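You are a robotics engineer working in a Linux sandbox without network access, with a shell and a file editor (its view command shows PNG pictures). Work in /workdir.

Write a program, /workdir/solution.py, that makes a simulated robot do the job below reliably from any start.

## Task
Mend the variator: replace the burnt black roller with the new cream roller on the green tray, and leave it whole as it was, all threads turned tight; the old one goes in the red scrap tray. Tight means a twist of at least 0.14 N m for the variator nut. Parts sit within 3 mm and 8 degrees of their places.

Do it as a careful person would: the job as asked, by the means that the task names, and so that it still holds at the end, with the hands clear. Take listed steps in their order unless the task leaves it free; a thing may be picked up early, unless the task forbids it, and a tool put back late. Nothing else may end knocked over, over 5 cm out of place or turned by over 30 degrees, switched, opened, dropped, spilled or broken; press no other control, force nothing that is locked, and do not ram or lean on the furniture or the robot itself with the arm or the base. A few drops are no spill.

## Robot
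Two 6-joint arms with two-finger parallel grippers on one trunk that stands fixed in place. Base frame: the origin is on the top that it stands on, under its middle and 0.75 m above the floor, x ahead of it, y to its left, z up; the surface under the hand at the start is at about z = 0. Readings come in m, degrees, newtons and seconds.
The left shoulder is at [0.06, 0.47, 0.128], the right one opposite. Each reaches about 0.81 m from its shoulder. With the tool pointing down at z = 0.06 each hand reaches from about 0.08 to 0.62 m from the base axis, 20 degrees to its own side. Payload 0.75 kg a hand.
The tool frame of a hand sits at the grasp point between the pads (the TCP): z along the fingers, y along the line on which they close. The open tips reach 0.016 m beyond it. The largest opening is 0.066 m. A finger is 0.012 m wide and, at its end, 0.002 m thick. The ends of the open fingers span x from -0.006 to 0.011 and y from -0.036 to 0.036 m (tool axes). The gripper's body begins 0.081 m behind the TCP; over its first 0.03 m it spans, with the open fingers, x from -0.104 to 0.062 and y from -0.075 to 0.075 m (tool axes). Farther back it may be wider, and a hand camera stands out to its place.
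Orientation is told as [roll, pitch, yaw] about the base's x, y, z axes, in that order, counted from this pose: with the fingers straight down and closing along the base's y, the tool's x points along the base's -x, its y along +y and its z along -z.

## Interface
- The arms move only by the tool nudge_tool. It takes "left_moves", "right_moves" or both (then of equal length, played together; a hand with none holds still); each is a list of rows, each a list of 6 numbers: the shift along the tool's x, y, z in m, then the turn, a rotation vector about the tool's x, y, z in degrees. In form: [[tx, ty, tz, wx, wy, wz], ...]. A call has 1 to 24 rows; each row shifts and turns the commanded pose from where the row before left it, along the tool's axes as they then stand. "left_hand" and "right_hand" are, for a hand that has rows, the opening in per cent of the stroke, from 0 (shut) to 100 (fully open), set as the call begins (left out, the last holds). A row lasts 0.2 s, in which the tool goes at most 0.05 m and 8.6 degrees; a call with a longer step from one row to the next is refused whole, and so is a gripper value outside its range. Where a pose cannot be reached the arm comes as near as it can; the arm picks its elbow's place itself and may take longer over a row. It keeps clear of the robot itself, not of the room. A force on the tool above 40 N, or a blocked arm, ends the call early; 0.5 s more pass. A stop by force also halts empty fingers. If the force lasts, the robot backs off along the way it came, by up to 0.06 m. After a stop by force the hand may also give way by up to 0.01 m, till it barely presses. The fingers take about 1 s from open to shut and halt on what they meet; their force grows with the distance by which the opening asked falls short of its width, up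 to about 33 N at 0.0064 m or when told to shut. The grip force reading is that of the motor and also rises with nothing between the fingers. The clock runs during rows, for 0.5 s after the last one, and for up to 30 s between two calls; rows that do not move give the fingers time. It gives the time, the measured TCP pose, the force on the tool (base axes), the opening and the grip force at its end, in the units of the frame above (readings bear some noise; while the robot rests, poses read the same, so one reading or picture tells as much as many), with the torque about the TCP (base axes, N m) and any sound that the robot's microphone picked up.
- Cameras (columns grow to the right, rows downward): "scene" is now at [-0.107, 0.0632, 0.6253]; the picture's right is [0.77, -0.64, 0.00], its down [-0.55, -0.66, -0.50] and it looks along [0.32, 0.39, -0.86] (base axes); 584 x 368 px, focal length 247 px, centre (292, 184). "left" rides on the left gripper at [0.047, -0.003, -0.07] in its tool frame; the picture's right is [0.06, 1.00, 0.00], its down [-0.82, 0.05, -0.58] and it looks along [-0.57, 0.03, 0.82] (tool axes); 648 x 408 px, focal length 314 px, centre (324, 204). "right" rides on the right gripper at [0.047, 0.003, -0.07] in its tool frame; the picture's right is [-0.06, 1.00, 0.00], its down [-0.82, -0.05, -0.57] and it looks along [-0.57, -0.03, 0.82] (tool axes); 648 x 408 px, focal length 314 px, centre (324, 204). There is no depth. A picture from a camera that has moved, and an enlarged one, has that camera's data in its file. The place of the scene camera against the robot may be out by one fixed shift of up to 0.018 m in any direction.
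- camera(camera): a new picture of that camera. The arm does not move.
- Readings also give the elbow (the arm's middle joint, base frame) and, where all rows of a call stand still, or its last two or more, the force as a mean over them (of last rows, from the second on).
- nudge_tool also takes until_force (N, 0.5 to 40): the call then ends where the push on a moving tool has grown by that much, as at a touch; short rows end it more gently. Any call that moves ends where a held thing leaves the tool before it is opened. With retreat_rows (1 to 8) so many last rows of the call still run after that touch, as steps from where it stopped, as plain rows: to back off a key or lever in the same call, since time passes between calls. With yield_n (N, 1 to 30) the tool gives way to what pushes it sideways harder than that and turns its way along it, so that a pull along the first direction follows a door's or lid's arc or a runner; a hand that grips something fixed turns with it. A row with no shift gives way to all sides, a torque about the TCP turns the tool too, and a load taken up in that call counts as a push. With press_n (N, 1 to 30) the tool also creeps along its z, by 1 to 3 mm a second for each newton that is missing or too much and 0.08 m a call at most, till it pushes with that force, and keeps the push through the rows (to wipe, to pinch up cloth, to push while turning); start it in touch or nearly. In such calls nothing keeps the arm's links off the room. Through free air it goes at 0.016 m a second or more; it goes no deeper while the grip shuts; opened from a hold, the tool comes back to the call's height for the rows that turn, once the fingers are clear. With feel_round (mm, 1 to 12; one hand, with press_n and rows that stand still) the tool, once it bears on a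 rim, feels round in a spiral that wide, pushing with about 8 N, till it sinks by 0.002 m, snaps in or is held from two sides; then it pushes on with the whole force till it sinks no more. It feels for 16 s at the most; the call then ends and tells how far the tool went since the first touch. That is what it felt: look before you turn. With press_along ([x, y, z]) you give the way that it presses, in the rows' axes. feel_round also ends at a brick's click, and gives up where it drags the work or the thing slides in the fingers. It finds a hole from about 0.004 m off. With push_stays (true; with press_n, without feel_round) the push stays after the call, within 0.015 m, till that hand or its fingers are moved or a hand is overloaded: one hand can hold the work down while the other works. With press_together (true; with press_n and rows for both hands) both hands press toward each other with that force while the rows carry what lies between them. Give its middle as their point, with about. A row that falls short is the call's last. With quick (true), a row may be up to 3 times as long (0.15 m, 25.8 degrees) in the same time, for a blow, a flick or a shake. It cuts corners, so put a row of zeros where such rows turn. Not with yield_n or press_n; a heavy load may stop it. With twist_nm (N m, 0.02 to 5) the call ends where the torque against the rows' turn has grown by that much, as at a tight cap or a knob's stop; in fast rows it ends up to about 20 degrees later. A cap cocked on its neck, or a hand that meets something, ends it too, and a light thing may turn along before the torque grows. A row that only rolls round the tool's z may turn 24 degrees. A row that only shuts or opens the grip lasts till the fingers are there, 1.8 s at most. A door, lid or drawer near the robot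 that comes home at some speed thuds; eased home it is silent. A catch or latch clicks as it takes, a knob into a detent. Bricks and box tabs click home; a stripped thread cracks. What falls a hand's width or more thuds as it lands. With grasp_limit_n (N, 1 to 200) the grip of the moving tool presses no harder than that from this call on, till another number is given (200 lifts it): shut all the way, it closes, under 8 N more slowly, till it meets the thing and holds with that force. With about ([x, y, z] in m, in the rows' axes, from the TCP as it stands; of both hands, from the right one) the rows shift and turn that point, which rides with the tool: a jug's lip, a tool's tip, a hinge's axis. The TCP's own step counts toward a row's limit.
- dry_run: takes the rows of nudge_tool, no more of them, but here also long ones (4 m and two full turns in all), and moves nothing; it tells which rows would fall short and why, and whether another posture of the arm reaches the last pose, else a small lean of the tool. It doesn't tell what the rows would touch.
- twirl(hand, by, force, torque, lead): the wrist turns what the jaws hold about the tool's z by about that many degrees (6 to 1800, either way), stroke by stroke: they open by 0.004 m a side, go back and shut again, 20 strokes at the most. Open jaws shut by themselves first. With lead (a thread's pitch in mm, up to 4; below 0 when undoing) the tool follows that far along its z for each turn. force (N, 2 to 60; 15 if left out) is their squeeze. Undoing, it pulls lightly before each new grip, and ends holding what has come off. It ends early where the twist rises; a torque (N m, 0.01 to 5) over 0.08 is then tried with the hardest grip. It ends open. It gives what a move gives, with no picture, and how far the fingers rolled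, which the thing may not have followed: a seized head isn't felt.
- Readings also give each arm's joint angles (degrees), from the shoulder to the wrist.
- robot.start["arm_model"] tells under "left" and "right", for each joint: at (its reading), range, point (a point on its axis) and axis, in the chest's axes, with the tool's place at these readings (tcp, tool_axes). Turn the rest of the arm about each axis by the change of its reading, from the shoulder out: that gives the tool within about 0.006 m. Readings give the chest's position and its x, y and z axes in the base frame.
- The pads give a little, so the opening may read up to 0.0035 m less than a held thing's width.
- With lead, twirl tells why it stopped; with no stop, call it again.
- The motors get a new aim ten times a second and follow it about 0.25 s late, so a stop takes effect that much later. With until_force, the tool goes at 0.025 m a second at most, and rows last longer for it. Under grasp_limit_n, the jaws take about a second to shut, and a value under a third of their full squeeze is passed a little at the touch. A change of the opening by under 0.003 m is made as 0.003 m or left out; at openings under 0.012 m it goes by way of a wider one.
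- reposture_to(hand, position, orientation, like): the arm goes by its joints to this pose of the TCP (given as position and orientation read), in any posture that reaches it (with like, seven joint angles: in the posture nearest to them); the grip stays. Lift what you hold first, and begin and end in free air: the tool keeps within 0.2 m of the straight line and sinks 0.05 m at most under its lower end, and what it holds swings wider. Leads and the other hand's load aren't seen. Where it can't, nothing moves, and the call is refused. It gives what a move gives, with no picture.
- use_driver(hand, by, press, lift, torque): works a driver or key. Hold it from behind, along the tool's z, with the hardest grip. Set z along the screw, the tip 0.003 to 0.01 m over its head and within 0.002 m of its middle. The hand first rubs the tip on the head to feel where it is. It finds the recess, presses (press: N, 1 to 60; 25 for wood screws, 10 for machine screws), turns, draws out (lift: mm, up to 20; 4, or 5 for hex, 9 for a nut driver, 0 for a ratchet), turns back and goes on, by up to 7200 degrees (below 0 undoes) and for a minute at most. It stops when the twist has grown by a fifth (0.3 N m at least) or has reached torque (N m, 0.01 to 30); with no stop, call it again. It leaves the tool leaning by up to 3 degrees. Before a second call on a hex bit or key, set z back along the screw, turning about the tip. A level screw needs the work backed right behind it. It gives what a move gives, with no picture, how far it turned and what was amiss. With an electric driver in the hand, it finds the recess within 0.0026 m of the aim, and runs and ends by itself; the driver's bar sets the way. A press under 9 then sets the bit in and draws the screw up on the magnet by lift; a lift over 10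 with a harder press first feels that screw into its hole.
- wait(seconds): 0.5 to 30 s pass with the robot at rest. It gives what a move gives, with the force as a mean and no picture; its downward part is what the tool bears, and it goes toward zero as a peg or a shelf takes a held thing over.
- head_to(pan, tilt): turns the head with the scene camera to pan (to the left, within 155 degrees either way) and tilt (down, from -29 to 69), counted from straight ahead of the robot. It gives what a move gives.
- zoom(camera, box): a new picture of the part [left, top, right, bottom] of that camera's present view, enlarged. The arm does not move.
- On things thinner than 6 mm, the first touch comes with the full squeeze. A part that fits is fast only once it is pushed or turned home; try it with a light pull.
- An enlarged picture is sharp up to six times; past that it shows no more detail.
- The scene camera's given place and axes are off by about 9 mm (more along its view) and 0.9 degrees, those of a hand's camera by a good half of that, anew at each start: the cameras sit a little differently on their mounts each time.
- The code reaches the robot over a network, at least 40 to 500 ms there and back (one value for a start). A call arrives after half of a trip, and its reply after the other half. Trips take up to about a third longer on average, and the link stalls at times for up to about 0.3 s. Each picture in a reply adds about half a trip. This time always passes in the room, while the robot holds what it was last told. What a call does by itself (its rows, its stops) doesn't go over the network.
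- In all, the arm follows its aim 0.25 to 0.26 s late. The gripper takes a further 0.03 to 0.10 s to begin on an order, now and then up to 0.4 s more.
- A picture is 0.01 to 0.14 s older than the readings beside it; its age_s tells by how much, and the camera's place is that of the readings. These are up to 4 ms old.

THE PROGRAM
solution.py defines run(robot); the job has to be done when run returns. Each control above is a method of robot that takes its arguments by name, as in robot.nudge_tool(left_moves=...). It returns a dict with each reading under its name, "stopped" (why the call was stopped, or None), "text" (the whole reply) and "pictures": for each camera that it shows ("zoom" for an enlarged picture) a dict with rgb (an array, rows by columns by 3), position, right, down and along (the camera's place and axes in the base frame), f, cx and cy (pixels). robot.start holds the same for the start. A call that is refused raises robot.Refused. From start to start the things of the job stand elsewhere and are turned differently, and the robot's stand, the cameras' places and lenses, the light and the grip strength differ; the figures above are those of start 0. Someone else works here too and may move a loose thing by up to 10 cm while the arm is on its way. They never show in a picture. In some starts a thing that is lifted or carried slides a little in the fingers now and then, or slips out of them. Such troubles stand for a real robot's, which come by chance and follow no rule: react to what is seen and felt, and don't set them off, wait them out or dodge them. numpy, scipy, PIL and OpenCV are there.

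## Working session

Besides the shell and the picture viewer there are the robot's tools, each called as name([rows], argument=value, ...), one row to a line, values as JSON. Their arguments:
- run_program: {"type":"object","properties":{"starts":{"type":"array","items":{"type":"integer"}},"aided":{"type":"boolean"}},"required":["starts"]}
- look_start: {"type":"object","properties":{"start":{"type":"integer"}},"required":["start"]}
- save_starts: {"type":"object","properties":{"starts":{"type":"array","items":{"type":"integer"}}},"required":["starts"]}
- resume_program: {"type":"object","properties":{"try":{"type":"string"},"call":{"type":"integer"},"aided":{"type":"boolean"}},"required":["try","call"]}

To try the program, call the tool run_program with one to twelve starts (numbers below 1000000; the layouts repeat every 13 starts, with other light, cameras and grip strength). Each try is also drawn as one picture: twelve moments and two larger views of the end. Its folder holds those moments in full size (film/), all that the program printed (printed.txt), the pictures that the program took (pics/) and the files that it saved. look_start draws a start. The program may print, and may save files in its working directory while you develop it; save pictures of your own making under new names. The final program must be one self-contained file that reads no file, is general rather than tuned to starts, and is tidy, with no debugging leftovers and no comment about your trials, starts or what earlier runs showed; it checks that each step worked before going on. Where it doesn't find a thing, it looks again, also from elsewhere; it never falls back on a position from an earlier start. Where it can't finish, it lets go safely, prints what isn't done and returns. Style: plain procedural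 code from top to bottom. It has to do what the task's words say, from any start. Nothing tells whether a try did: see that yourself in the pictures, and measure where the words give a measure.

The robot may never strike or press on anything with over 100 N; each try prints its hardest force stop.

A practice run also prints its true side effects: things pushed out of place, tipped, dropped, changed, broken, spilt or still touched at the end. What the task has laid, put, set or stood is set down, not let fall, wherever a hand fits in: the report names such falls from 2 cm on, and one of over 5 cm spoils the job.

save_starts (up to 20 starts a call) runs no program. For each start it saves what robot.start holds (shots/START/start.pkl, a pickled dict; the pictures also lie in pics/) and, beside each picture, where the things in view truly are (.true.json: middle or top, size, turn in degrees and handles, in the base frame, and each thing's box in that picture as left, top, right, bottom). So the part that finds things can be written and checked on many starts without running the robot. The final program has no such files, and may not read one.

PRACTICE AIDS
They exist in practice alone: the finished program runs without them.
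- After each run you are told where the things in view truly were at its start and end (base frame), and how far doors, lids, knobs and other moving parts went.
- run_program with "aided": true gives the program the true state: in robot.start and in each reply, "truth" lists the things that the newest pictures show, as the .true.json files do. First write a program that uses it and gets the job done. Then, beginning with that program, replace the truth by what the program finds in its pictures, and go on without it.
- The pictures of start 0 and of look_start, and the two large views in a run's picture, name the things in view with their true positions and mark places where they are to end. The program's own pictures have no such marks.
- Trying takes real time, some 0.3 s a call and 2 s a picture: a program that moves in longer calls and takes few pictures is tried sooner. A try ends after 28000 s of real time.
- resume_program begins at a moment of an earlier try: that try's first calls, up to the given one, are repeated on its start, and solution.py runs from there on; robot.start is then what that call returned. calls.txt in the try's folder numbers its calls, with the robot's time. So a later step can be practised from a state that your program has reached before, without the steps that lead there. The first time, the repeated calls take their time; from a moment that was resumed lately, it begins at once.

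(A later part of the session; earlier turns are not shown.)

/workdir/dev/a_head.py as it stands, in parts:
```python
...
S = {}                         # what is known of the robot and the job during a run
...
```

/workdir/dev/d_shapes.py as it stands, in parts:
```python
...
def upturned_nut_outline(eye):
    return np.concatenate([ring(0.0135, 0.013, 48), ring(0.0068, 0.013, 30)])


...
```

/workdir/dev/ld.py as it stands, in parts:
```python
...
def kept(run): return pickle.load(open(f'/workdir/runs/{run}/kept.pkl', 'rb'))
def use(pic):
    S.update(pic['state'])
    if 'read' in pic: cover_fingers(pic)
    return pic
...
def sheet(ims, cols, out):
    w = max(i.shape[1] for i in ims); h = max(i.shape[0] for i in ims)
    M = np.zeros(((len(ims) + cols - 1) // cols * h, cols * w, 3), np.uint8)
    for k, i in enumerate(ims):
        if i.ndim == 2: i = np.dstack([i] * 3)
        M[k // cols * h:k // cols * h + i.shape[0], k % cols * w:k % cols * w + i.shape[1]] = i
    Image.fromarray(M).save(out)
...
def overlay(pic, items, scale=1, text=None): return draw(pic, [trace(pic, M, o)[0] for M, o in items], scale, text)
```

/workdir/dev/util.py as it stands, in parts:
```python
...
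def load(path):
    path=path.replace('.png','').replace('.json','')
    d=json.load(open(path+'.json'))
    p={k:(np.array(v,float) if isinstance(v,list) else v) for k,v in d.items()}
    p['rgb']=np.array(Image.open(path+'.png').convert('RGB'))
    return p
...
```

```bash
cd /workdir; dev/L 030_start31 170 | head -42; python - <<'EOF'
exec(open('/workdir/dev/ld.py').read())
K=kept('030_start31'); F=pickle.load(open('/workdir/runs/030_start31/fits.pkl','rb'))
S['lies']={}; S['nut sizes']=[1]
ims=[]
for f in [F[3],F[9]]:
    p=use(K[f['pic']]); ims.append(overlay(p,[(f['M'],upturned_nut_outline(None))],1.4,'%.2f'%f['q']))
sheet(ims,2,'/tmp/a.png')
EOF
```

```text
AFRESH
MARK take off the nut 105
AFRESH
#107 t=199.8 at [100.7,272.0,128.7] sl [0.6,-0.9,2.5] y-78.7/-0.0 l0.6 F [0.6,-2.6,1.9] Tz 0.0 w 0.0079 0.0
#108 t=201.4 at [99.7,275.5,133.8] sl [1.6,-4.4,7.2] y-78.7/0.0 l1.2 F [0.1,-0.8,-2.4] Tz 0.01 w 0.0079 0.0
#109 t=203.1 at [99.9,275.0,135.1] sl [1.4,-3.9,5.9] y-138.3/0.2 l1.2 F [-0.1,0.9,-2.3] Tz 0.02 w 0.0079 0.1
#110 t=204.9 at [100.8,273.8,172.9] sl [0.5,-2.7,7.1] y-168.3/-0.2 l1.3 F [-0.7,1.7,-1.9] Tz -0.01 w 0.066 0.1
PIC 0 #111
CANDIDATE nut [76.8,251.8,0.0] 24 0.54
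PIC 1 #112
FIT nut [78.0,253.5,4.7] off [1.2,1.7,4.7] y37.0 l1.3 q 0.21
CANDIDATE nut [118.8,371.8,0.0] 24 0.27
PIC 2 #113
FIT nut [120.2,372.3,1.2] off [1.4,0.5,1.2] y16.7 l0.7 q 0.16
CANDIDATE nut [94.8,319.8,0.0] 48 0.26
PIC 3 #114
FIT nut [95.1,318.9,2.5] off [0.3,-0.9,2.5] y30.8 l0.8 q 0.19
CANDIDATE nut upside down [76.8,251.8,0.0] 0 0.76
PIC 4 #115
FIT nut [75.4,252.1,-4.1] off [-1.4,0.3,-4.1] y-0.0 l2.2 q 0.68
CANDIDATE nut upside down [94.8,319.8,0.0] 0 0.25
PIC 5 #116
FIT nut [94.8,321.3,-3.5] off [0.0,1.5,-3.5] y0.0 l0.4 q 0.13
CANDIDATE nut upside down [116.8,367.8,0.0] 0 0.22
PIC 6 #117
FIT nut [120.6,368.1,3.3] off [3.8,0.3,3.3] y0.0 l0.1 q 0.06
CANDIDATE nut on its side [78.8,353.8,0.0] 270 0.41
PIC 7 #118
FIT nut [75.4,357.2,-6.1] off [-3.4,3.4,-6.1] y-89.4 l4.5 q 0.17
CANDIDATE nut on its side [46.8,353.8,0.0] 270 0.40
PIC 8 #119
FIT nut [46.9,355.0,0.2] off [0.1,1.2,0.2] y-89.5 l4.7 q 0.18
CANDIDATE nut on its side [74.8,251.8,0.0] 198 0.39
PIC 9 #120
FIT nut [75.9,252.2,-1.5] off [1.1,0.4,-1.5] y-161.1 l2.8 q 0.28
FOUND nut nut upside down [75.1,251.8,-4.1] y-0 q 0.68
TRUTH pulley [224.0,309.0,45.0] -53.0 0; cream roller [223.0,99.0,14.0] -163.0 90; ramp plate [224.0,309.0,57.0] -53.0 0; nut [83.0,255.0,7.0] -95.0 180;
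#121 t=216.7 at [75.3,252.4,134.6] sl [-0.2,-0.6,0.4] y-176.0/0.2 l0.1 F [0.3,-1.7,1.1] Tz 0.0 w 0.0379 0.1
#122 t=218.1 at [76.1,252.9,74.4] sl [-1.0,-1.1,0.6] y-176.0/0.1 l0.4 F [-0.5,-0.7,2.8] Tz -0.02 w 0.0379 0.1
PIC 10 #123
FIT nut [75.8,253.0,-3.6] off [0.8,1.2,0.5] y-0.0 l0.1 q 0.54
#124 t=221.2 at [71.6,251.3,30.7] sl [-1.0,-4.3,2.6] y-130.8/-0.5 l30.5 F [0.4,2.5,-0.7] Tz -0.04 w 0.0379 0.1
```

View /tmp/a.png

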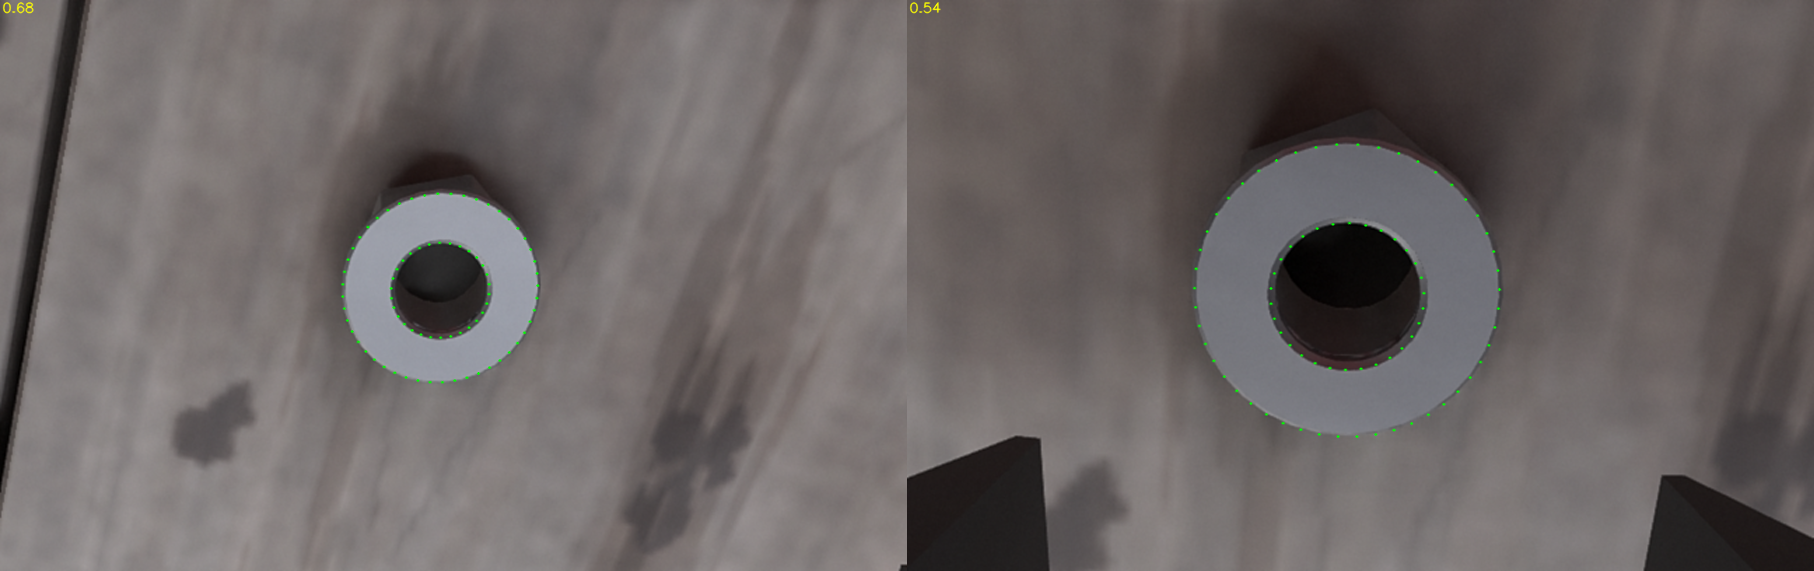

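```bash
cd /workdir; wc -l dev/*.py; cat dev/a_head.py dev/b_geom.py dev/c_arm.py
```

```text
    39 dev/a_head.py
   201 dev/b_geom.py
   286 dev/c_arm.py
   446 dev/core.py
   191 dev/d_shapes.py
    66 dev/dbg.py
     9 dev/drift.py
    30 dev/e1.py
    18 dev/e2.py
    23 dev/e3.py
    26 dev/e4.py
    39 dev/e5.py
    50 dev/e_find.py
   613 dev/f_job.py
    76 dev/h_run.py
     9 dev/i_final.py
    41 dev/kin.py
    42 dev/kin2.py
    34 dev/ld.py
    62 dev/lib0.py
    10 dev/mk.py
    15 dev/mont.py
    39 dev/off.py
    13 dev/stand.py
    11 dev/sub.py
    19 dev/t1.py
    28 dev/t10.py
    27 dev/t11.py
    21 dev/t12.py
    63 dev/t2.py
    60 dev/t3.py
    14 dev/t4.py
    18 dev/t5.py
    40 dev/t6.py
    19 dev/t7.py
    20 dev/t8.py
    13 dev/t9.py
    14 dev/tro.py
    18 dev/util.py
    82 dev/vis.py
    26 dev/x0.py
    55 dev/x1.py
    27 dev/x10.py
    25 dev/x2.py
    44 dev/x3.py
    27 dev/x4.py
    23 dev/x5.py
    19 dev/x6.py
    29 dev/x7.py
    14 dev/x8.py
    38 dev/x9.py
    22 dev/z_dev.py
  3194 total
"""Mends the variator with the left arm: nut, collar and ramp plate come off, the burnt roller is
exchanged for the new one, and the stack goes back on and is screwed tight."""
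import math

import cv2
import numpy as np
from scipy.spatial.transform import Rotation

# ---------------------------------------------------------------- sizes (m)

SHOULDER = np.array([0.06, 0.47])
POINT_DOWN = np.diag([-1.0, 1.0, -1.0])
UP = np.array([0.0, 0.0, 1.0])
TIP = 0.016                    # fingertips beyond the TCP
PAD = 0.0035                   # middle of the fingertips along the tool's x
STROKE = 0.066
# Corners of a finger's outline in the tool frame, y counted from its inner face.
FINGER = np.array([[0.00854, 0.00016, 0.01599], [-0.00144, -0.00016, 0.01506],
                   [0.01527, 0.01747, -0.02003], [-0.02376, 0.00610, -0.04492]])
TOUCH = 5.0                    # upward force (N) that is more than the joints' friction
CLEAR = 0.135                  # TCP height at which a held part passes over the variator
TIPPING = -50.0                # how far the hand can lean toward its camera just above the bench

SHAFT_TOP, SHOULDER_TOP, PITCH = 0.089, 0.0715, 0.00175
NUT_FREE = 0.0842              # height of the nut's foot at which it leaves the thread
TIGHT = 0.26                   # twist (N m) read at the wrist, friction included
POCKET_RING, POCKET_FLOOR = 0.036, 0.030
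SEAT = {'plate': 0.050, 'collar': 0.064, 'nut': 0.0735}
TRAY_FLOOR = 0.004
BACK = 0.42                    # x beyond which tall clutter stands on the bench
FRONT = np.array([0.03, 0.19])   # near here the hand has room to lean out toward the bench's front edge
BENCH_MIDDLE, BENCH_REACH = np.array([0.25, 0.25, 0.0]), 0.28     # the part of the bench that is searched

S = {}                         # what is known of the robot and the job during a run


class Trouble(Exception):
    """A step did not work."""

# ---------------------------------------------------------------- geometry

def pose(R=np.eye(3), t=(0, 0, 0)):
    M = np.eye(4)
    M[:3, :3], M[:3, 3] = R, t
    return M


def inverse(M):
    return pose(M[:3, :3].T, -M[:3, :3].T @ M[:3, 3])


def apply(M, P):
    return np.asarray(P) @ M[:3, :3].T + M[:3, 3]


def turn(vector):
    return Rotation.from_rotvec(vector).as_matrix()


def turn_z(degrees):
    return turn([0, 0, math.radians(degrees)])


def turn_y(degrees):
    return turn([0, math.radians(degrees), 0])


def change(x):
    """The pose for a shift x[:3] and a rotation vector x[3:]."""
    return pose(turn(x[3:6]), x[:3])


def standing(x, y, z=0.0, yaw=0.0):
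    return pose(turn_z(yaw), (x, y, z))


def yaw_of(M):
    return math.degrees(math.atan2(M[1, 0], M[0, 0]))


def lean_of(M):
    return math.degrees(math.acos(min(1.0, abs(M[2, 2]))))


def wrap(angle, period=360.0):
    return (angle + period / 2) % period - period / 2


def bearing(p):
    return math.degrees(math.atan2(p[1] - SHOULDER[1], p[0] - SHOULDER[0]))


def between(a, b):
    """The smallest rotation that takes the direction a to b."""
    axis = np.cross(a, b)
    size = np.linalg.norm(axis)
    return turn(axis / (size + 1e-12) * math.atan2(size, np.dot(a, b)))


def ring(radius, z, count, centre=(0, 0), start=0.0, end=360.0):
    """Outline samples, each a point and a tangent."""
    a = np.radians(start + (np.arange(count) + 0.5) / count * (end - start))
    points = np.c_[centre[0] + radius * np.cos(a), centre[1] + radius * np.sin(a), np.full(count, z)]
    return np.stack([points, np.c_[-np.sin(a), np.cos(a), np.zeros(count)]], 1)


def segment(a, b, count, start=0.0, end=1.0):
    a, b = np.array(a, float), np.array(b, float)
    part = start + (np.arange(count)[:, None] + 0.5) / count * (end - start)
    return np.stack([a + part * (b - a), np.tile((b - a) / np.linalg.norm(b - a), (count, 1))], 1)


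def moved(M, outline):
    return np.stack([apply(M, outline[:, 0]), outline[:, 1] @ M[:3, :3].T], 1)


def sixfold(outline):
    return np.concatenate([moved(pose(turn_z(60 * k)), outline) for k in range(6)])


def grid(*axes):
    return np.stack(np.meshgrid(*axes, indexing='ij'), -1).reshape(-1, len(axes))


def span(reach, step):
    return np.arange(-round(reach / step), round(reach / step) + 1) * step


def changes(rows):
    """Poses for rows of x, y, z and yaw in degrees."""
    M = np.tile(np.eye(4), (len(rows), 1, 1))
    M[:, :3, :3] = Rotation.from_euler('z', rows[:, 3:], degrees=True).as_matrix()
    M[:, :3, 3] = rows[:, :3]
    return M


# ---------------------------------------------------------------- outlines in pictures

def pixels(pic, P):
    return pic['f'] * P[..., :2] / np.maximum(P[..., 2:], 1e-3) + (pic['cx'], pic['cy'])


def trace(pic, M, outline):
    """Pixels and pixel normals of an outline at one pose or many poses in the camera frame."""
    R = np.swapaxes(M[..., :3, :3], -1, -2)
    P = outline[:, 0] @ R + M[..., None, :3, 3]
    uv = pixels(pic, P)
    along = pixels(pic, P + 1e-4 * outline[:, 1] @ R) - uv
    along /= np.linalg.norm(along, axis=-1, keepdims=True) + 1e-12
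    return uv, along[..., ::-1] * (1, -1)


def smoothed(pic, blur=0.7):
    if ('smooth', blur) not in pic:
        pic['smooth', blur] = cv2.GaussianBlur(20 * np.sqrt(pic['rgb'].astype(np.float32) + 8), (0, 0), blur)
    return pic['smooth', blur]


def sample(image, uv):
    """An image's values at any array of pixels."""
    count = uv.size // 2
    rows = np.resize((uv - 0.5).astype(np.float32), (count // 512 + 1, 512, 2))
    values = cv2.remap(image, rows, None, cv2.INTER_LINEAR, borderMode=cv2.BORDER_REPLICATE)
    return values.reshape((-1,) + image.shape[2:])[:count].reshape(uv.shape[:-1] + image.shape[2:])


def in_view(pic, uv):
    """Whether pixels lie in the picture and are not covered by the fingers."""
    h, w = pic['rgb'].shape[:2]
    inside = (uv > 3).all(-1) & (uv < (w - 3, h - 3)).all(-1)
    return inside & (sample(pic['covered'], uv) == 0) if 'covered' in pic else inside


def support(pic, poses, outline, blur):
    """For each pose, how much of the outline lies along edges of the picture (0 to 1)."""
    image = smoothed(pic, blur)
    gx, gy = (cv2.Sobel(image, cv2.CV_32F, a, 1 - a) * (0.3 * blur) for a in (1, 0))
    tensor = np.dstack([(gx * gx - gy * gy).sum(2), 2 * (gx * gy).sum(2), (gx * gx + gy * gy).sum(2)])
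    scores = []
    for first in range(0, len(poses), 1000):
        uv, n = trace(pic, poses[first:first + 1000], outline)
        t = sample(tensor, uv)
        aligned = t[..., 0] * (n[..., 0] ** 2 - n[..., 1] ** 2) + t[..., 1] * 2 * n[..., 0] * n[..., 1]
        across, along = (np.sqrt(np.maximum(t[..., 2] + sign * aligned, 0) / 2) for sign in (1, -1))
        edge = np.maximum(across - 1.5 * along, 0)
        seen = in_view(pic, uv)
        scores.append((edge / (edge + 12) * seen).sum(1) / (seen.sum(1) + 0.15 * len(outline)))
    return np.concatenate(scores)


def best_pose(pic, M, outline, rows, blur):
    """The best supported of the poses that rows of x, y, z and yaw make of M."""
    poses = M @ changes(rows)
    return poses[support(pic, poses, outline, blur).argmax()]


def edges_near(pic, uv, normal, reach):
    """The likeliest edge along each normal, and a weight for it."""
    s = np.arange(-reach - 1.5, reach + 1.51, 0.5)
    line = uv[:, None] + s[:, None] * normal[:, None]
    side = normal[:, None, ::-1] * (1, -1)
    profile = sum(sample(smoothed(pic), line + k * side) for k in (-1.5, 0, 1.5)) / 3
    slope, s = np.linalg.norm(profile[:, 2:] - profile[:, :-2], axis=2), s[2:-2]
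    mid = slope[:, 1:-1]
    merit = (mid >= slope[:, :-2]) & (mid > slope[:, 2:])
    merit = merit * np.minimum(mid, 14 + 0.1 * mid) * np.exp(-(s / reach) ** 2)
    k, i = merit.argmax(1), np.arange(len(uv))
    a, b, c = slope[i, k], slope[i, k + 1], slope[i, k + 2]
    offset = s[k] + np.clip(0.25 * (a - c) / np.minimum(a - 2 * b + c, -1e-6), -0.5, 0.5)
    weight = np.clip((b - 2.5) / 6, 0, 1) * (merit.max(1) > 0) * in_view(pic, uv)
    return uv + offset[:, None] * normal, weight


def refine(views, M, freedom, reaches, pivot=(0, 0, 0)):
    """Fits a pose (in the camera frame) to the edges of views, each a picture and an outline.

    freedom tells how far each shift (m) and turn (degrees) about the pivot may be off.
    Returns the pose and the share of the visible outline that lies on an edge."""
    freedom = np.r_[freedom[:3], np.radians(freedom[3:])]
    before, after, x = M @ pose(t=pivot), pose(t=-np.array(pivot)), np.zeros(6)
    for reach in reaches:
        found, seen = [], 0
        for pic, outline in views:
            uv, normal = trace(pic, M, outline)
            found.append((pic, outline[:, 0], normal, *edges_near(pic, uv, normal, reach)))
            seen += in_view(pic, uv).sum()

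        def misses(x):
            fit = before @ change(x * freedom) @ after
            return np.concatenate([((pixels(pic, apply(fit, P)) - q) * n).sum(1) for pic, P, n, q, _ in found])

        weight, width = np.concatenate([f[4] for f in found]), max(0.5, reach / 4)
        for _ in range(5):
            miss = misses(x)
            slopes = np.stack([(misses(x + d) - miss) * 100 for d in np.eye(6) / 100], 1)
            w = weight / (1 + (miss / width) ** 2) / (3 * width) ** 2
            x = x - np.linalg.solve(slopes.T @ (slopes * w[:, None]) + np.eye(6), slopes.T @ (miss * w) + x)
        M = before @ change(x * freedom) @ after
    return M, float((weight * (np.abs(misses(x)) < 0.9)).sum() / (seen + 10))

# ---------------------------------------------------------------- the arm

def note(reply):
    S['reply'] = reply
    R = Rotation.from_euler('xyz', reply['left_orientation'], degrees=True).as_matrix() @ POINT_DOWN
    S['read'], S['width'] = pose(R, reply['left_position']), reply['left_gripper_width']
    return reply


def lean_error(p):
    """The rotation from the read to the true hand; it swings round with the shoulder."""
    return turn_z(bearing(p)) @ S['error'] @ turn_z(-bearing(p))


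def corrected(read):
    return pose(lean_error(read[:3, 3]) @ read[:3, :3], read[:3, 3] + S['rise'] * UP)


def hand():
    return corrected(S['read'])


def here():
    return hand()[:3, 3]


def hand_yaw():
    return yaw_of(hand() @ pose(POINT_DOWN))


def attitude(yaw, pitch):
    """The hand's rotation. A pitch below zero leans it toward its camera."""
    return turn_z(yaw) @ turn_y(pitch) @ POINT_DOWN


def command(p, yaw, pitch):
    """The pose to command for the hand to be at a true place and attitude."""
    return pose(lean_error(p).T @ attitude(yaw, pitch), p - S['rise'] * UP)


def play(poses, **options):
    """Sends the hand through commanded poses; False if the robot stopped on the way."""
    for first in range(0, len(poses), 24):
        rows, path = [], [S['aim']] + poses[first:first + 24]
        for a, b in zip(path, path[1:]):
            step = inverse(a) @ b
            rows.append([*step[:3, 3].tolist(), *Rotation.from_matrix(step[:3, :3]).as_rotvec(True).tolist()])
        S['aim'] = path[-1]
        reply = note(S['robot'].nudge_tool(left_moves=rows, **options))
        if reply['stopped'] or 'out of reach' in reply['text']:
            log(S['reply'])  #D
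            return False
    return True


def command_afresh():
    """Gives the command as an absolute pose, since a stop shifts it by an unknown amount."""
    S['aim'] = command(S['goal'], S['yaw'], S['pitch'])
    angles = Rotation.from_matrix(S['aim'][:3, :3] @ POINT_DOWN).as_euler('xyz', degrees=True)
    note(S['robot'].reposture_to(hand='left', position=S['aim'][:3, 3].tolist(), orientation=angles.tolist(),
                                 like=S['reply']['left_joint angles']))
    say('  AFRESH')  #D


def move(p=None, yaw=None, pitch=None, step=0.03, spin=8.0, rest=0, opening=None, heights=None, **options):
    """Moves the command along a straight line, or over it at the heights that a function gives; False if stopped.

    The yaw counts on past a full turn."""
    old, height = np.r_[S['goal'], S['yaw'], S['pitch']], here()[2]
    new = np.r_[old[:3] if p is None else p, old[3] if yaw is None else yaw, old[4] if pitch is None else pitch]
    if opening is not None:
        options['left_hand'] = float(np.clip(100 * opening / STROKE, 0, 100))
    way = np.linspace(old, new, 100)
    if heights:
        way[1:-1, 2] = [heights(point[:3]) for point in way[1:-1]]
    pieces = np.diff(way, axis=0)
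    rows = np.maximum(np.linalg.norm(pieces[:, :3], axis=1) / step, np.linalg.norm(pieces[:, 3:], axis=1) / spin)
    rows = np.r_[0, np.cumsum(rows)]
    marks = np.linspace(0, rows[-1], max(1, math.ceil(rows[-1] - 1e-6)) + 1)
    way = np.stack([np.interp(marks, rows, column) for column in way.T], 1)
    poses = [command(point[:3], *point[3:]) for point in way]
    behind = Rotation.from_matrix(S['aim'][:3, :3].T @ poses[0][:3, :3]).magnitude() > 0.002
    done = play(poses[0 if behind or spin > 8 else 1:] + poses[-1:] * rest, **options)
    if done:
        S['goal'], S['yaw'], S['pitch'] = new[:3], new[3], new[4]
    else:
        halfway = (old[3] + new[3]) / 2
        S['goal'], S['yaw'] = here(), halfway + wrap(hand_yaw() - halfway)
        S['pitch'] = np.clip(math.degrees(math.asin(hand()[2, 0])), *sorted((old[4], new[4])))
        command_afresh()
    if abs(new[2] - old[2]) > 1e-6:
        S['sinking'] = done and not heights and here()[2] < height - 0.0005
    log(S['reply'])  #D
    check_hold()
    return done


def lose(name, last_pose):
    S['lost'][name] = last_pose
    S['loose'].pop(name, None)


def check_hold():
    name = S['held']
    if name and S['width'] < shape_of(name)['width'] - 0.006:
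        S['held'] = None
        lose(name, held_pose())
        raise Trouble(f'the {name} slipped out of the fingers')


def roll(yaw, spin=22.0, **options):
    return move(yaw=yaw, spin=spin, **options)


def wrist_yaw(p, yaw, period=360.0, near=None):
    """Of the yaws that are alike, the one that the wrist can take at p and that is nearest to another."""
    near = S['yaw'] + bearing(p) - bearing(here()) if near is None else near
    choices = bearing(p) + wrap(yaw - bearing(p), period) + period * np.arange(-6, 7)
    choices = choices[np.abs(choices - bearing(p)) <= max(160, period / 2)]
    return choices[np.abs(choices - near).argmin()]


def roomy_yaw(p):
    """The yaw at p that keeps the gripper's bulky side off the arm's foot and the clutter at the back."""
    return bearing(p) + (0 if p[0] < BACK - 0.11 else np.clip(wrap(180 - bearing(p)), -160, 160))


def travel(p, yaw=None, opening=None):
    """Goes to p at a height that clears the variator."""
    p, start = np.array(p, float), S['goal']
    yaw = S['yaw'] + bearing(p) - bearing(start) if yaw is None else yaw
    swing = yaw - S['yaw'] - bearing(p) + bearing(start)
    height, done = max(p[2], CLEAR), True
    if np.linalg.norm(p[:2] - start[:2]) > 0.012 or abs(swing) > 20:
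        if start[2] < CLEAR - 0.003:
            done = move((*start[:2], CLEAR))
        if abs(swing) > 80:
            done = done and roll(S['yaw'] + swing - math.copysign(30, swing))
        if height > p[2]:
            done = done and move((*p[:2], height), yaw, opening=opening)
    if not (done and move(p, yaw, opening=opening)):
        raise Trouble('the arm was stopped on its way')


def headroom(p):
    """The TCP height at which the held part clears the shaft, the pulley or what lies on the bench at p."""
    gap = np.linalg.norm(p[:2] - S['variator'][:2, 3]) - (0.056 if S['held'] == 'plate' else 0.01)
    height = np.interp(gap, [0.02, 0.026, 0.08, 0.095], [CLEAR, 0.098, 0.098, 0.068])
    return height + max(shape_of(S['held'])['tips'] - 0.0125, 0)


def carry(p, yaw):
    """Takes the held part to above p, no higher than need be, so that it cannot fall far."""
    if not move((*p[:2], headroom(p)), yaw, step=0.02, heights=headroom):
        raise Trouble('the arm was stopped on its way')


def upward_force():
    return S['reply']['left_wrist_force'][2]


def descend(p, steer=True, stride=0.02, touch=TOUCH):
    """Comes down to the height of p in ever shorter steps; False if the hand meets something before.

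    The joints have play, so the hand is steered toward p only while it keeps sinking."""
    for _ in range(60):
        miss = p - here()
        if miss[2] > -0.0006:
            return True
        down = min(stride, max(-0.5 * miss[2], min(-miss[2], 0.002)))
        aside = np.clip(0.65 * miss[:2], -0.4 * down, 0.4 * down) * (steer and S['sinking'])
        top = S['goal'][2] if S['sinking'] else min(S['goal'][2], here()[2] + 0.001)
        goal = (*(S['goal'][:2] + aside), top - down)
        guard = dict(until_force=12) if down > 0.004 else {}
        if not move(goal, step=0.005, **guard) or upward_force() > touch:
            return False
        if S['goal'][2] < here()[2] - 0.025:
            break
    S['goal'] = here()
    command_afresh()
    raise Trouble('the hand does not get down there')


def touch_down(depth, stride=0.0015):
    """Goes on straight down by depth at the most; whether the hand met something."""
    return not descend(here() - depth * UP, False, stride, np.clip(upward_force() + 3, 3, TOUCH))


def go_up(by, force=18):
    return move((*S['goal'][:2], here()[2] + by + 0.006), step=0.005, until_force=force)


def feel_in():
    """Circles under a light push until the held part drops past the edge that it rests on."""
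    note(S['robot'].nudge_tool(left_moves=[[0.0] * 6] * 2, press_n=4, feel_round=2.5))
    log(S['reply'])  #D
    S['goal'] = here()
    command_afresh()
    check_hold()


def shut():
    move(opening=0, rest=4)
    return S['width']


def release(by=0.012):
    S['held'] = None
    move(opening=S['width'] + by, rest=3)


# ---------------------------------------------------------------- the hand camera

NOMINAL_MOUNT = pose(turn([-0.49031, -0.46187, 1.45964]), (0.04732, -0.00287, -0.06993))


def given_camera(pic):
    axes = np.stack([pic['right'], pic['down'], pic['along']], 1)
    return pose(Rotation.from_matrix(axes).as_matrix(), pic['position'])


def finger_corners(width, side):
    return (FINGER + (0, width / 2, 0)) * (1, side, 1)


def finger_outline(width):
    parts = []
    for side in (-1, 1):
        near, far, back, inner = finger_corners(width, side)
        parts += [segment(near, back, 24, 0.03), segment(near, far, 8, 0.2, 0.9), segment(far, inner, 30, 0.03)]
    return np.concatenate(parts)


def cover_fingers(pic):
    covered = np.zeros(pic['rgb'].shape[:2], np.uint8)
    for side in (-1, 1):
        near, far, back, inner = pixels(pic, apply(inverse(S['mount']), finger_corners(pic['width'], side)))
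        shape = [near, far, far + 3 * (inner - far), near + 4 * (back - near)]
        cv2.fillPoly(covered, [np.round(shape).astype(np.int32)], 255)
    pic['covered'] = cv2.dilate(covered, np.ones((5, 5), np.uint8))


def photo(centre=None, radius=None):
    """A picture of the hand camera; with a centre and radius in the base frame, enlarged to show that."""
    if centre is None:
        pic = dict(S['robot'].camera(camera='left')['pictures']['left'])
    else:
        w, h = S['lens']['size']
        P = apply(inverse(hand() @ S['mount']), centre)
        size = np.array([w, h]) * np.clip(2 * radius * S['lens']['f'] / max(P[2], 0.02) / h, 0.25, 1)
        corner = np.clip(pixels(S['lens'], P) - size / 2, 0, (w, h) - size)
        box = [int(round(v)) for v in (*corner, *(corner + size))]
        pic = dict(S['robot'].zoom(camera='left', box=box)['pictures']['zoom'])
    pic['read'], pic['width'] = given_camera(pic) @ inverse(NOMINAL_MOUNT), S['width']
    cover_fingers(pic)
    keep(pic)  #D
    return pic


def camera_of(pic):
    return corrected(pic['read']) @ S['mount']


def fit_mount(pics):
    """Finds where the camera sits on the gripper from the fingers' outlines."""
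    views = [({k: v for k, v in pic.items() if k != 'covered'}, finger_outline(pic['width'])) for pic in pics]
    poses = inverse(NOMINAL_MOUNT) @ changes(grid(*[span(0.011, 0.001)] * 3, [0]))
    score = sum(support(pic, poses, outline[::3], 2.0) for pic, outline in views)
    fits = []
    for _ in range(4):
        start = poses[score.argmax()]
        score[np.linalg.norm(poses[:, :3, 3] - start[:3, 3], axis=1) < 0.003] = 0
        fits.append(refine(views, start, [0.003] * 3 + [0.7] * 3, (5, 4, 3, 2, 2)))
    M, quality = max(fits, key=lambda fit: fit[1])
    return inverse(M), quality


def level_by(pic, M):
    """Corrects the hand's lean and height by a thing seen at M whose frame stands upright on the bench."""
    seen = camera_of(pic) @ M
    swing = turn_z(bearing(pic['read'][:3, 3]))
    S['error'] = swing.T @ between(seen[:3, 2], UP) @ swing @ S['error']
    shift = -(camera_of(pic) @ M)[2, 3]
    S['rise'] += shift
    S['goal'] = S['goal'] + shift * UP
```

```bash
cd /workdir; cat dev/d_shapes.py dev/e_find.py
```

```text
# ---------------------------------------------------------------- the parts' outlines
# Each is given in the part's own frame (origin at its foot, z up) for an eye at a place in that frame.

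def flank(radius, low, high, eye, count=24):
    """The sides of an upright cylinder and the near half of its foot."""
    if math.hypot(eye[0], eye[1]) < 1.1 * radius:
        return np.zeros((0, 2, 3))
    facing = math.degrees(math.atan2(eye[1], eye[0]))
    half = math.degrees(math.acos(radius / math.hypot(eye[0], eye[1])))
    ends = [turn_z(facing + side * half)[:2, 0] * radius for side in (-1, 1)]
    return np.concatenate([ring(radius, low, count // 2, start=facing - half, end=facing + half)] +
                          [segment((*end, low), (*end, high), count // 6, 0.1, 0.9) for end in ends])


def unhidden(outline, eye, solid):
    """The part of an outline from which the way to the eye is not blocked by a solid."""
    way = eye - outline[:, 0]
    way /= np.linalg.norm(way, axis=1, keepdims=True)
    return outline[~solid(outline[:, None, 0] + way[:, None] * np.arange(0.003, 0.08, 0.002)[:, None]).any(1)]


def nut_top():
    """The hexagon and the bore, at the size that they appear to have in this run's pictures."""
    size = np.median(S['nut sizes'])
    flat = segment((0.011 * size, -0.00635, 0.013), (0.011 * size, 0.00635, 0.013), 8, 0.1, 0.9)
    return np.concatenate([sixfold(flat), ring(0.0064 * size, 0.013, 24)])


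def nut_outline(eye):
    return np.concatenate([nut_top(), flank(0.0135, 0.001, 0.002, eye)[:12]])


def collar_outline(eye):
    rings = [ring(0.012, 0.009, 40), ring(0.0097, 0.009, 28), ring(0.0088, 0.008, 28)]
    return np.concatenate(rings + [flank(0.0125, 0.0007, 0.0083, eye)])


def plate_outline(eye):
    holes = sixfold(ring(0.00475, 0.002, 16, turn_z(30)[:2, 0] * 0.038))
    return np.concatenate([ring(0.054, 0.002, 120), holes])


def lying_cylinder(radius, length, eye):
    """A cylinder on its side, with its axis along y."""
    lying = pose(turn([-math.pi / 2, 0, 0]), (0, 0, radius))
    x, y, z = apply(inverse(lying), eye)
    facing, half = math.degrees(math.atan2(y, x)), math.degrees(math.acos(radius / math.hypot(x, y)))
    sides = [turn_z(facing + side * half)[:2, 0] * radius for side in (-1, 1)]
    parts = [segment((*side, -0.4 * length), (*side, 0.4 * length), 14) for side in sides]
    for end in (-1, 1):
        rim = (radius - 0.0003, end * (length / 2 - 0.0004))
        parts.append(ring(*rim, 16, start=facing - 80, end=facing + 80))
        if end * z > 0.02:
            parts.append(ring(*rim, 14, start=facing + 100, end=facing + 260))
    return moved(lying, np.concatenate(parts))


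def roller_outline(eye):
    return lying_cylinder(0.01, 0.015, eye)


def standing_roller_outline(eye):
    return np.concatenate([ring(0.0072, 0.015, 36), ring(0.0036, 0.015, 20), flank(0.01, 0.001, 0.014, eye)])


def collar_on_edge_outline(eye):
    return moved(pose(turn_z(90)), lying_cylinder(0.0125, 0.009, turn_z(-90) @ eye))


def upturned_nut_outline(eye):
    return np.concatenate([ring(0.0135, 0.013, 48), ring(0.0068, 0.013, 30)])


def in_nut(P):
    r, z = np.hypot(P[..., 0], P[..., 1]), P[..., 2]
    return (z > 0) & (z < 0.013) & (r < np.where(z < 0.0025, 0.0135, 0.0115))


def nut_on_side_outline(eye):
    """It rests on its flange and a flat, with its top toward x."""
    lying = pose(turn_y(103), (-0.0063, 0, 0.0136))
    corner = segment((0.011, 0.00635, 0.003), (0.011, 0.00635, 0.012), 6)
    outline = np.concatenate([nut_top()[:48], sixfold(corner), ring(0.0135, 0.0, 40), ring(0.0135, 0.002, 40)])
    return moved(lying, unhidden(outline, apply(inverse(lying), eye), in_nut))


def leaning_plate(angle):
    """The shape of the plate when one side of it is propped up; it faces toward x."""
    rise = 0.054 * math.sin(math.radians(angle))
    rings = np.concatenate([ring(0.054, 0.002, 90), ring(0.0135, 0.014, 30), ring(0.0097, 0.014, 24)])
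    outline = moved(pose(turn_y(angle), (-rise / 6, 0, rise)), rings)
    return dict(outline=lambda eye: outline, radius=0.05, middle=rise + 0.009, period=360, width=0.028,
                tips=rise + 0.0055, ahead=PAD, tilt=angle, lean=4.0)


def in_shaft(P):
    r, z = np.hypot(P[..., 0], P[..., 1]), P[..., 2]
    return (r < 0.0065) & (z < SHAFT_TOP) | (r < 0.009) & (z < 0.072)


def in_open_pulley(P):
    r, z = np.hypot(P[..., 0], P[..., 1]), P[..., 2]
    a = np.radians(wrap(np.degrees(np.arctan2(P[..., 1], P[..., 0])), 60))
    rollers = (np.hypot(r * np.cos(a) - POCKET_RING, z - 0.04) < 0.0105) & (np.abs(r * np.sin(a)) < 0.008)
    return rollers | in_shaft(P) | (r < 0.0125) & (z < 0.047)


def shaft_tip():
    return ring(0.005, SHAFT_TOP, 32)


def open_outline(eye):
    """The variator without its plate: rim, pockets, boss and shaft."""
    pocket = [segment((0.0225, -0.008, 0.04), (0.0225, 0.008, 0.04), 6, 0.1, 0.9)]
    for y in (-0.0108, 0.0108):
        pocket += [segment((0.024, y, 0.04), (0.0516, y, 0.04), 10, 0.1, 0.9)]
    parts = [sixfold(np.concatenate(pocket)), ring(0.056, 0.041, 70), ring(0.0596, 0.041, 90), ring(0.0125, 0.0467, 24)]
    return np.concatenate([unhidden(np.concatenate(parts), eye, in_open_pulley), shaft_tip()])


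def closed_outline(eye):
    """The variator with its plate on."""
    return unhidden(moved(pose(t=SEAT['plate'] * UP), plate_outline(eye)), eye, in_shaft)


# radius and middle: the ball that holds the outline; period: the turn after which the part looks the same;
# width, tips, ahead: how it is gripped (the fingertips' height over its foot, its axis along the tool's x);
# skin: points that show its colour; tilt: how far a part that has fallen over is to be tipped back.
SHAPES = {
    'open': dict(outline=open_outline, radius=0.05, middle=0.045, period=60),
    'closed': dict(outline=closed_outline, radius=0.046, middle=0.052, period=60),
    'nut': dict(outline=nut_outline, radius=0.016, middle=0.008, period=60, width=0.022, tips=0.0056, ahead=0.0),
    'collar': dict(outline=collar_outline, radius=0.015, middle=0.005, period=0, width=0.025, tips=0.003, ahead=PAD,
                   skin=ring(0.0108, 0.009, 24)[:, 0]),
    'plate': dict(outline=plate_outline, radius=0.046, middle=0.002, period=60, width=0.028, tips=0.005, ahead=PAD),
    'roller': dict(outline=roller_outline, radius=0.014, middle=0.01, period=180, width=0.015, tips=0.0125, ahead=PAD,
                   skin=grid(span(0.004, 0.002), span(0.004, 0.002), [0.0195])),
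    'nut upside down': dict(outline=upturned_nut_outline, radius=0.016, middle=0.01, period=0, width=0.026,
                            tips=0.005, ahead=0.0, tilt=80),
    'nut on its side': dict(outline=nut_on_side_outline, radius=0.016, middle=0.013, period=360, width=0.026,
                            tips=0.009, ahead=PAD, tilt=60),
    'collar on edge': dict(outline=collar_on_edge_outline, radius=0.015, middle=0.0125, period=180, width=0.025,
                           tips=0.009, ahead=PAD, tilt=50, skin=grid(span(0.003, 0.001), span(0.004, 0.002), [0.024])),
    'roller on end': dict(outline=standing_roller_outline, radius=0.014, middle=0.01, period=0, width=0.02,
                          tips=0.005, ahead=0.002, tilt=80, skin=ring(0.0086, 0.015, 24)[:, 0]),
    'plate askew': leaning_plate(8), 'plate aslant': leaning_plate(16), 'plate steep': leaning_plate(25),
}


def kind(name):
    return name.split()[-1]


def shape_of(name):
    """The shape of a part as it lies at present."""
    return SHAPES[S['lies'].get(name, kind(name))]


def fit(pic, name, guess, reach, rise=0.002, swing=30, lean=1.0):
    """A part's pose in the camera frame and the fit's quality. The guess (base frame) may be off by reach
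    sideways, by rise in height, by swing degrees in yaw and by lean degrees."""
    shape, M = shape_of(name), inverse(camera_of(pic)) @ guess
    swing, lean = min(swing, shape['period'] / 2), max(lean, shape.get('lean', 0))
    outline = shape['outline'](inverse(M)[:3, 3])
    scale = pic['f'] / np.linalg.norm(apply(M, shape['middle'] * UP))
    step = max(4 / scale, reach / 10)
    poses = M @ changes(grid(span(reach, step), span(reach, step), span(rise, 2 * step),
                             span(swing, math.degrees(1.5 * step / shape['radius']))))
    score = support(pic, poses, outline[::max(1, len(outline) // 60)], step * scale * 0.6)
    starts, fits = [M], []
    for _ in range(4):
        starts.append(poses[score.argmax()])
        score[np.linalg.norm(poses[:, :3, 3] - starts[-1][:3, 3], axis=1) < 2.5 * step] = 0
    for M in starts:
        freedom = [2 * step, 2 * step, max(rise, 0.001), lean, lean, 4 if shape['period'] else 0.01]
        fits.append(refine([(pic, shape['outline'](inverse(M)[:3, 3]))], M, freedom,
                           (max(7, 1.5 * step * scale), 6, 4, 3, 2, 2), shape['middle'] * UP))
    M, quality = max(fits, key=lambda found: found[1])
    fitted(pic, name, M, quality, guess)  #D
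    return M, quality


def upright(name, M):
    """A part's pose, set level about its middle."""
    middle = shape_of(name)['middle'] * UP
    return standing(*(apply(M, middle) - middle), yaw_of(M))


def picture_of(name, guess, reach):
    return photo(apply(guess, shape_of(name)['middle'] * UP), shape_of(name)['radius'] + reach)


# ---------------------------------------------------------------- finding by colour

def tint(colours, channel):
    """How far red (0), green (1) or blue (2) stands out from the other two."""
    colours = colours.astype(np.float32)
    return (colours[..., channel] - np.delete(colours, channel, -1).max(-1)) / (colours.max(-1) + 20)


def is_tray(colours, colour):
    return tint(colours, 0) > 0.36 if colour == 'red' else tint(colours, 1) > 0.1


def from_above(pic, camera, centre, reach, step):
    """A square of the bench: its points, their colours, and whether they are in view."""
    axis = span(reach, step)
    points = (centre + grid(axis, axis, [0])).reshape(len(axis), len(axis), 3)
    uv = pixels(pic, apply(inverse(camera), points))
    return points, sample(pic['rgb'], uv), in_view(pic, uv)


def find_tray(pic, camera, colour, centre, reach):
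    """The pose of the red or the green tray within reach of a place, or None."""
    points, colours, seen = from_above(pic, camera, np.array([*centre[:2], 0.012]), reach + 0.07, 0.002)
    votes = (np.where(is_tray(colours, colour), 1, -1) * seen).astype(np.float32)
    patch, best, tray = grid(span(0.07, 0.002), span(0.07, 0.002), [0]), 0.42, None
    for yaw in range(0, 90, 10):
        size = np.abs(patch @ turn_z(yaw)).max(1).reshape(71, 71)
        kernel = np.select([size < 0.040, size < 0.052], [1.0, -1.0])
        score = cv2.filter2D(votes, -1, kernel / np.abs(kernel).sum(), borderType=cv2.BORDER_CONSTANT)
        if score.max() > best:
            best, tray = score.max(), standing(*points.reshape(-1, 3)[score.argmax(), :2], TRAY_FLOOR, yaw)
    say('  TRAY', colour, '%.2f' % best, tray is not None and mm(tray[:3, 3])); S['score'] = best  #D
    return tray


def find_stand(pic, camera, yaw):
    """Where the variator stands, told by the near side of its blue foot, or None."""
    spots = grid(span(BENCH_REACH, 0.003), span(BENCH_REACH, 0.003), [0]) + BENCH_MIDDLE
    facing = np.degrees(np.arctan2(camera[1, 3] - spots[:, 1], camera[0, 3] - spots[:, 0]))
    poses = inverse(camera) @ changes(np.c_[spots, facing])

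    def blue(radius, z):
        arc = ring(radius, z, 16, start=-70, end=70)[:, 0]
        uv = pixels(pic, arc @ np.swapaxes(poses[:, :3, :3], 1, 2) + poses[:, None, :3, 3])
        return np.clip(tint(sample(pic['rgb'], uv), 2), 0, 0.2).mean(1)

    score = blue(0.059, 0.013) - blue(0.07, 0.0)
    say('  STAND %.2f' % score.max(), mm(spots[score.argmax()])); S['score'] = score; S['spots'] = spots  #D
    return standing(*spots[score.argmax()], yaw) if score.max() > 0.065 else None
```

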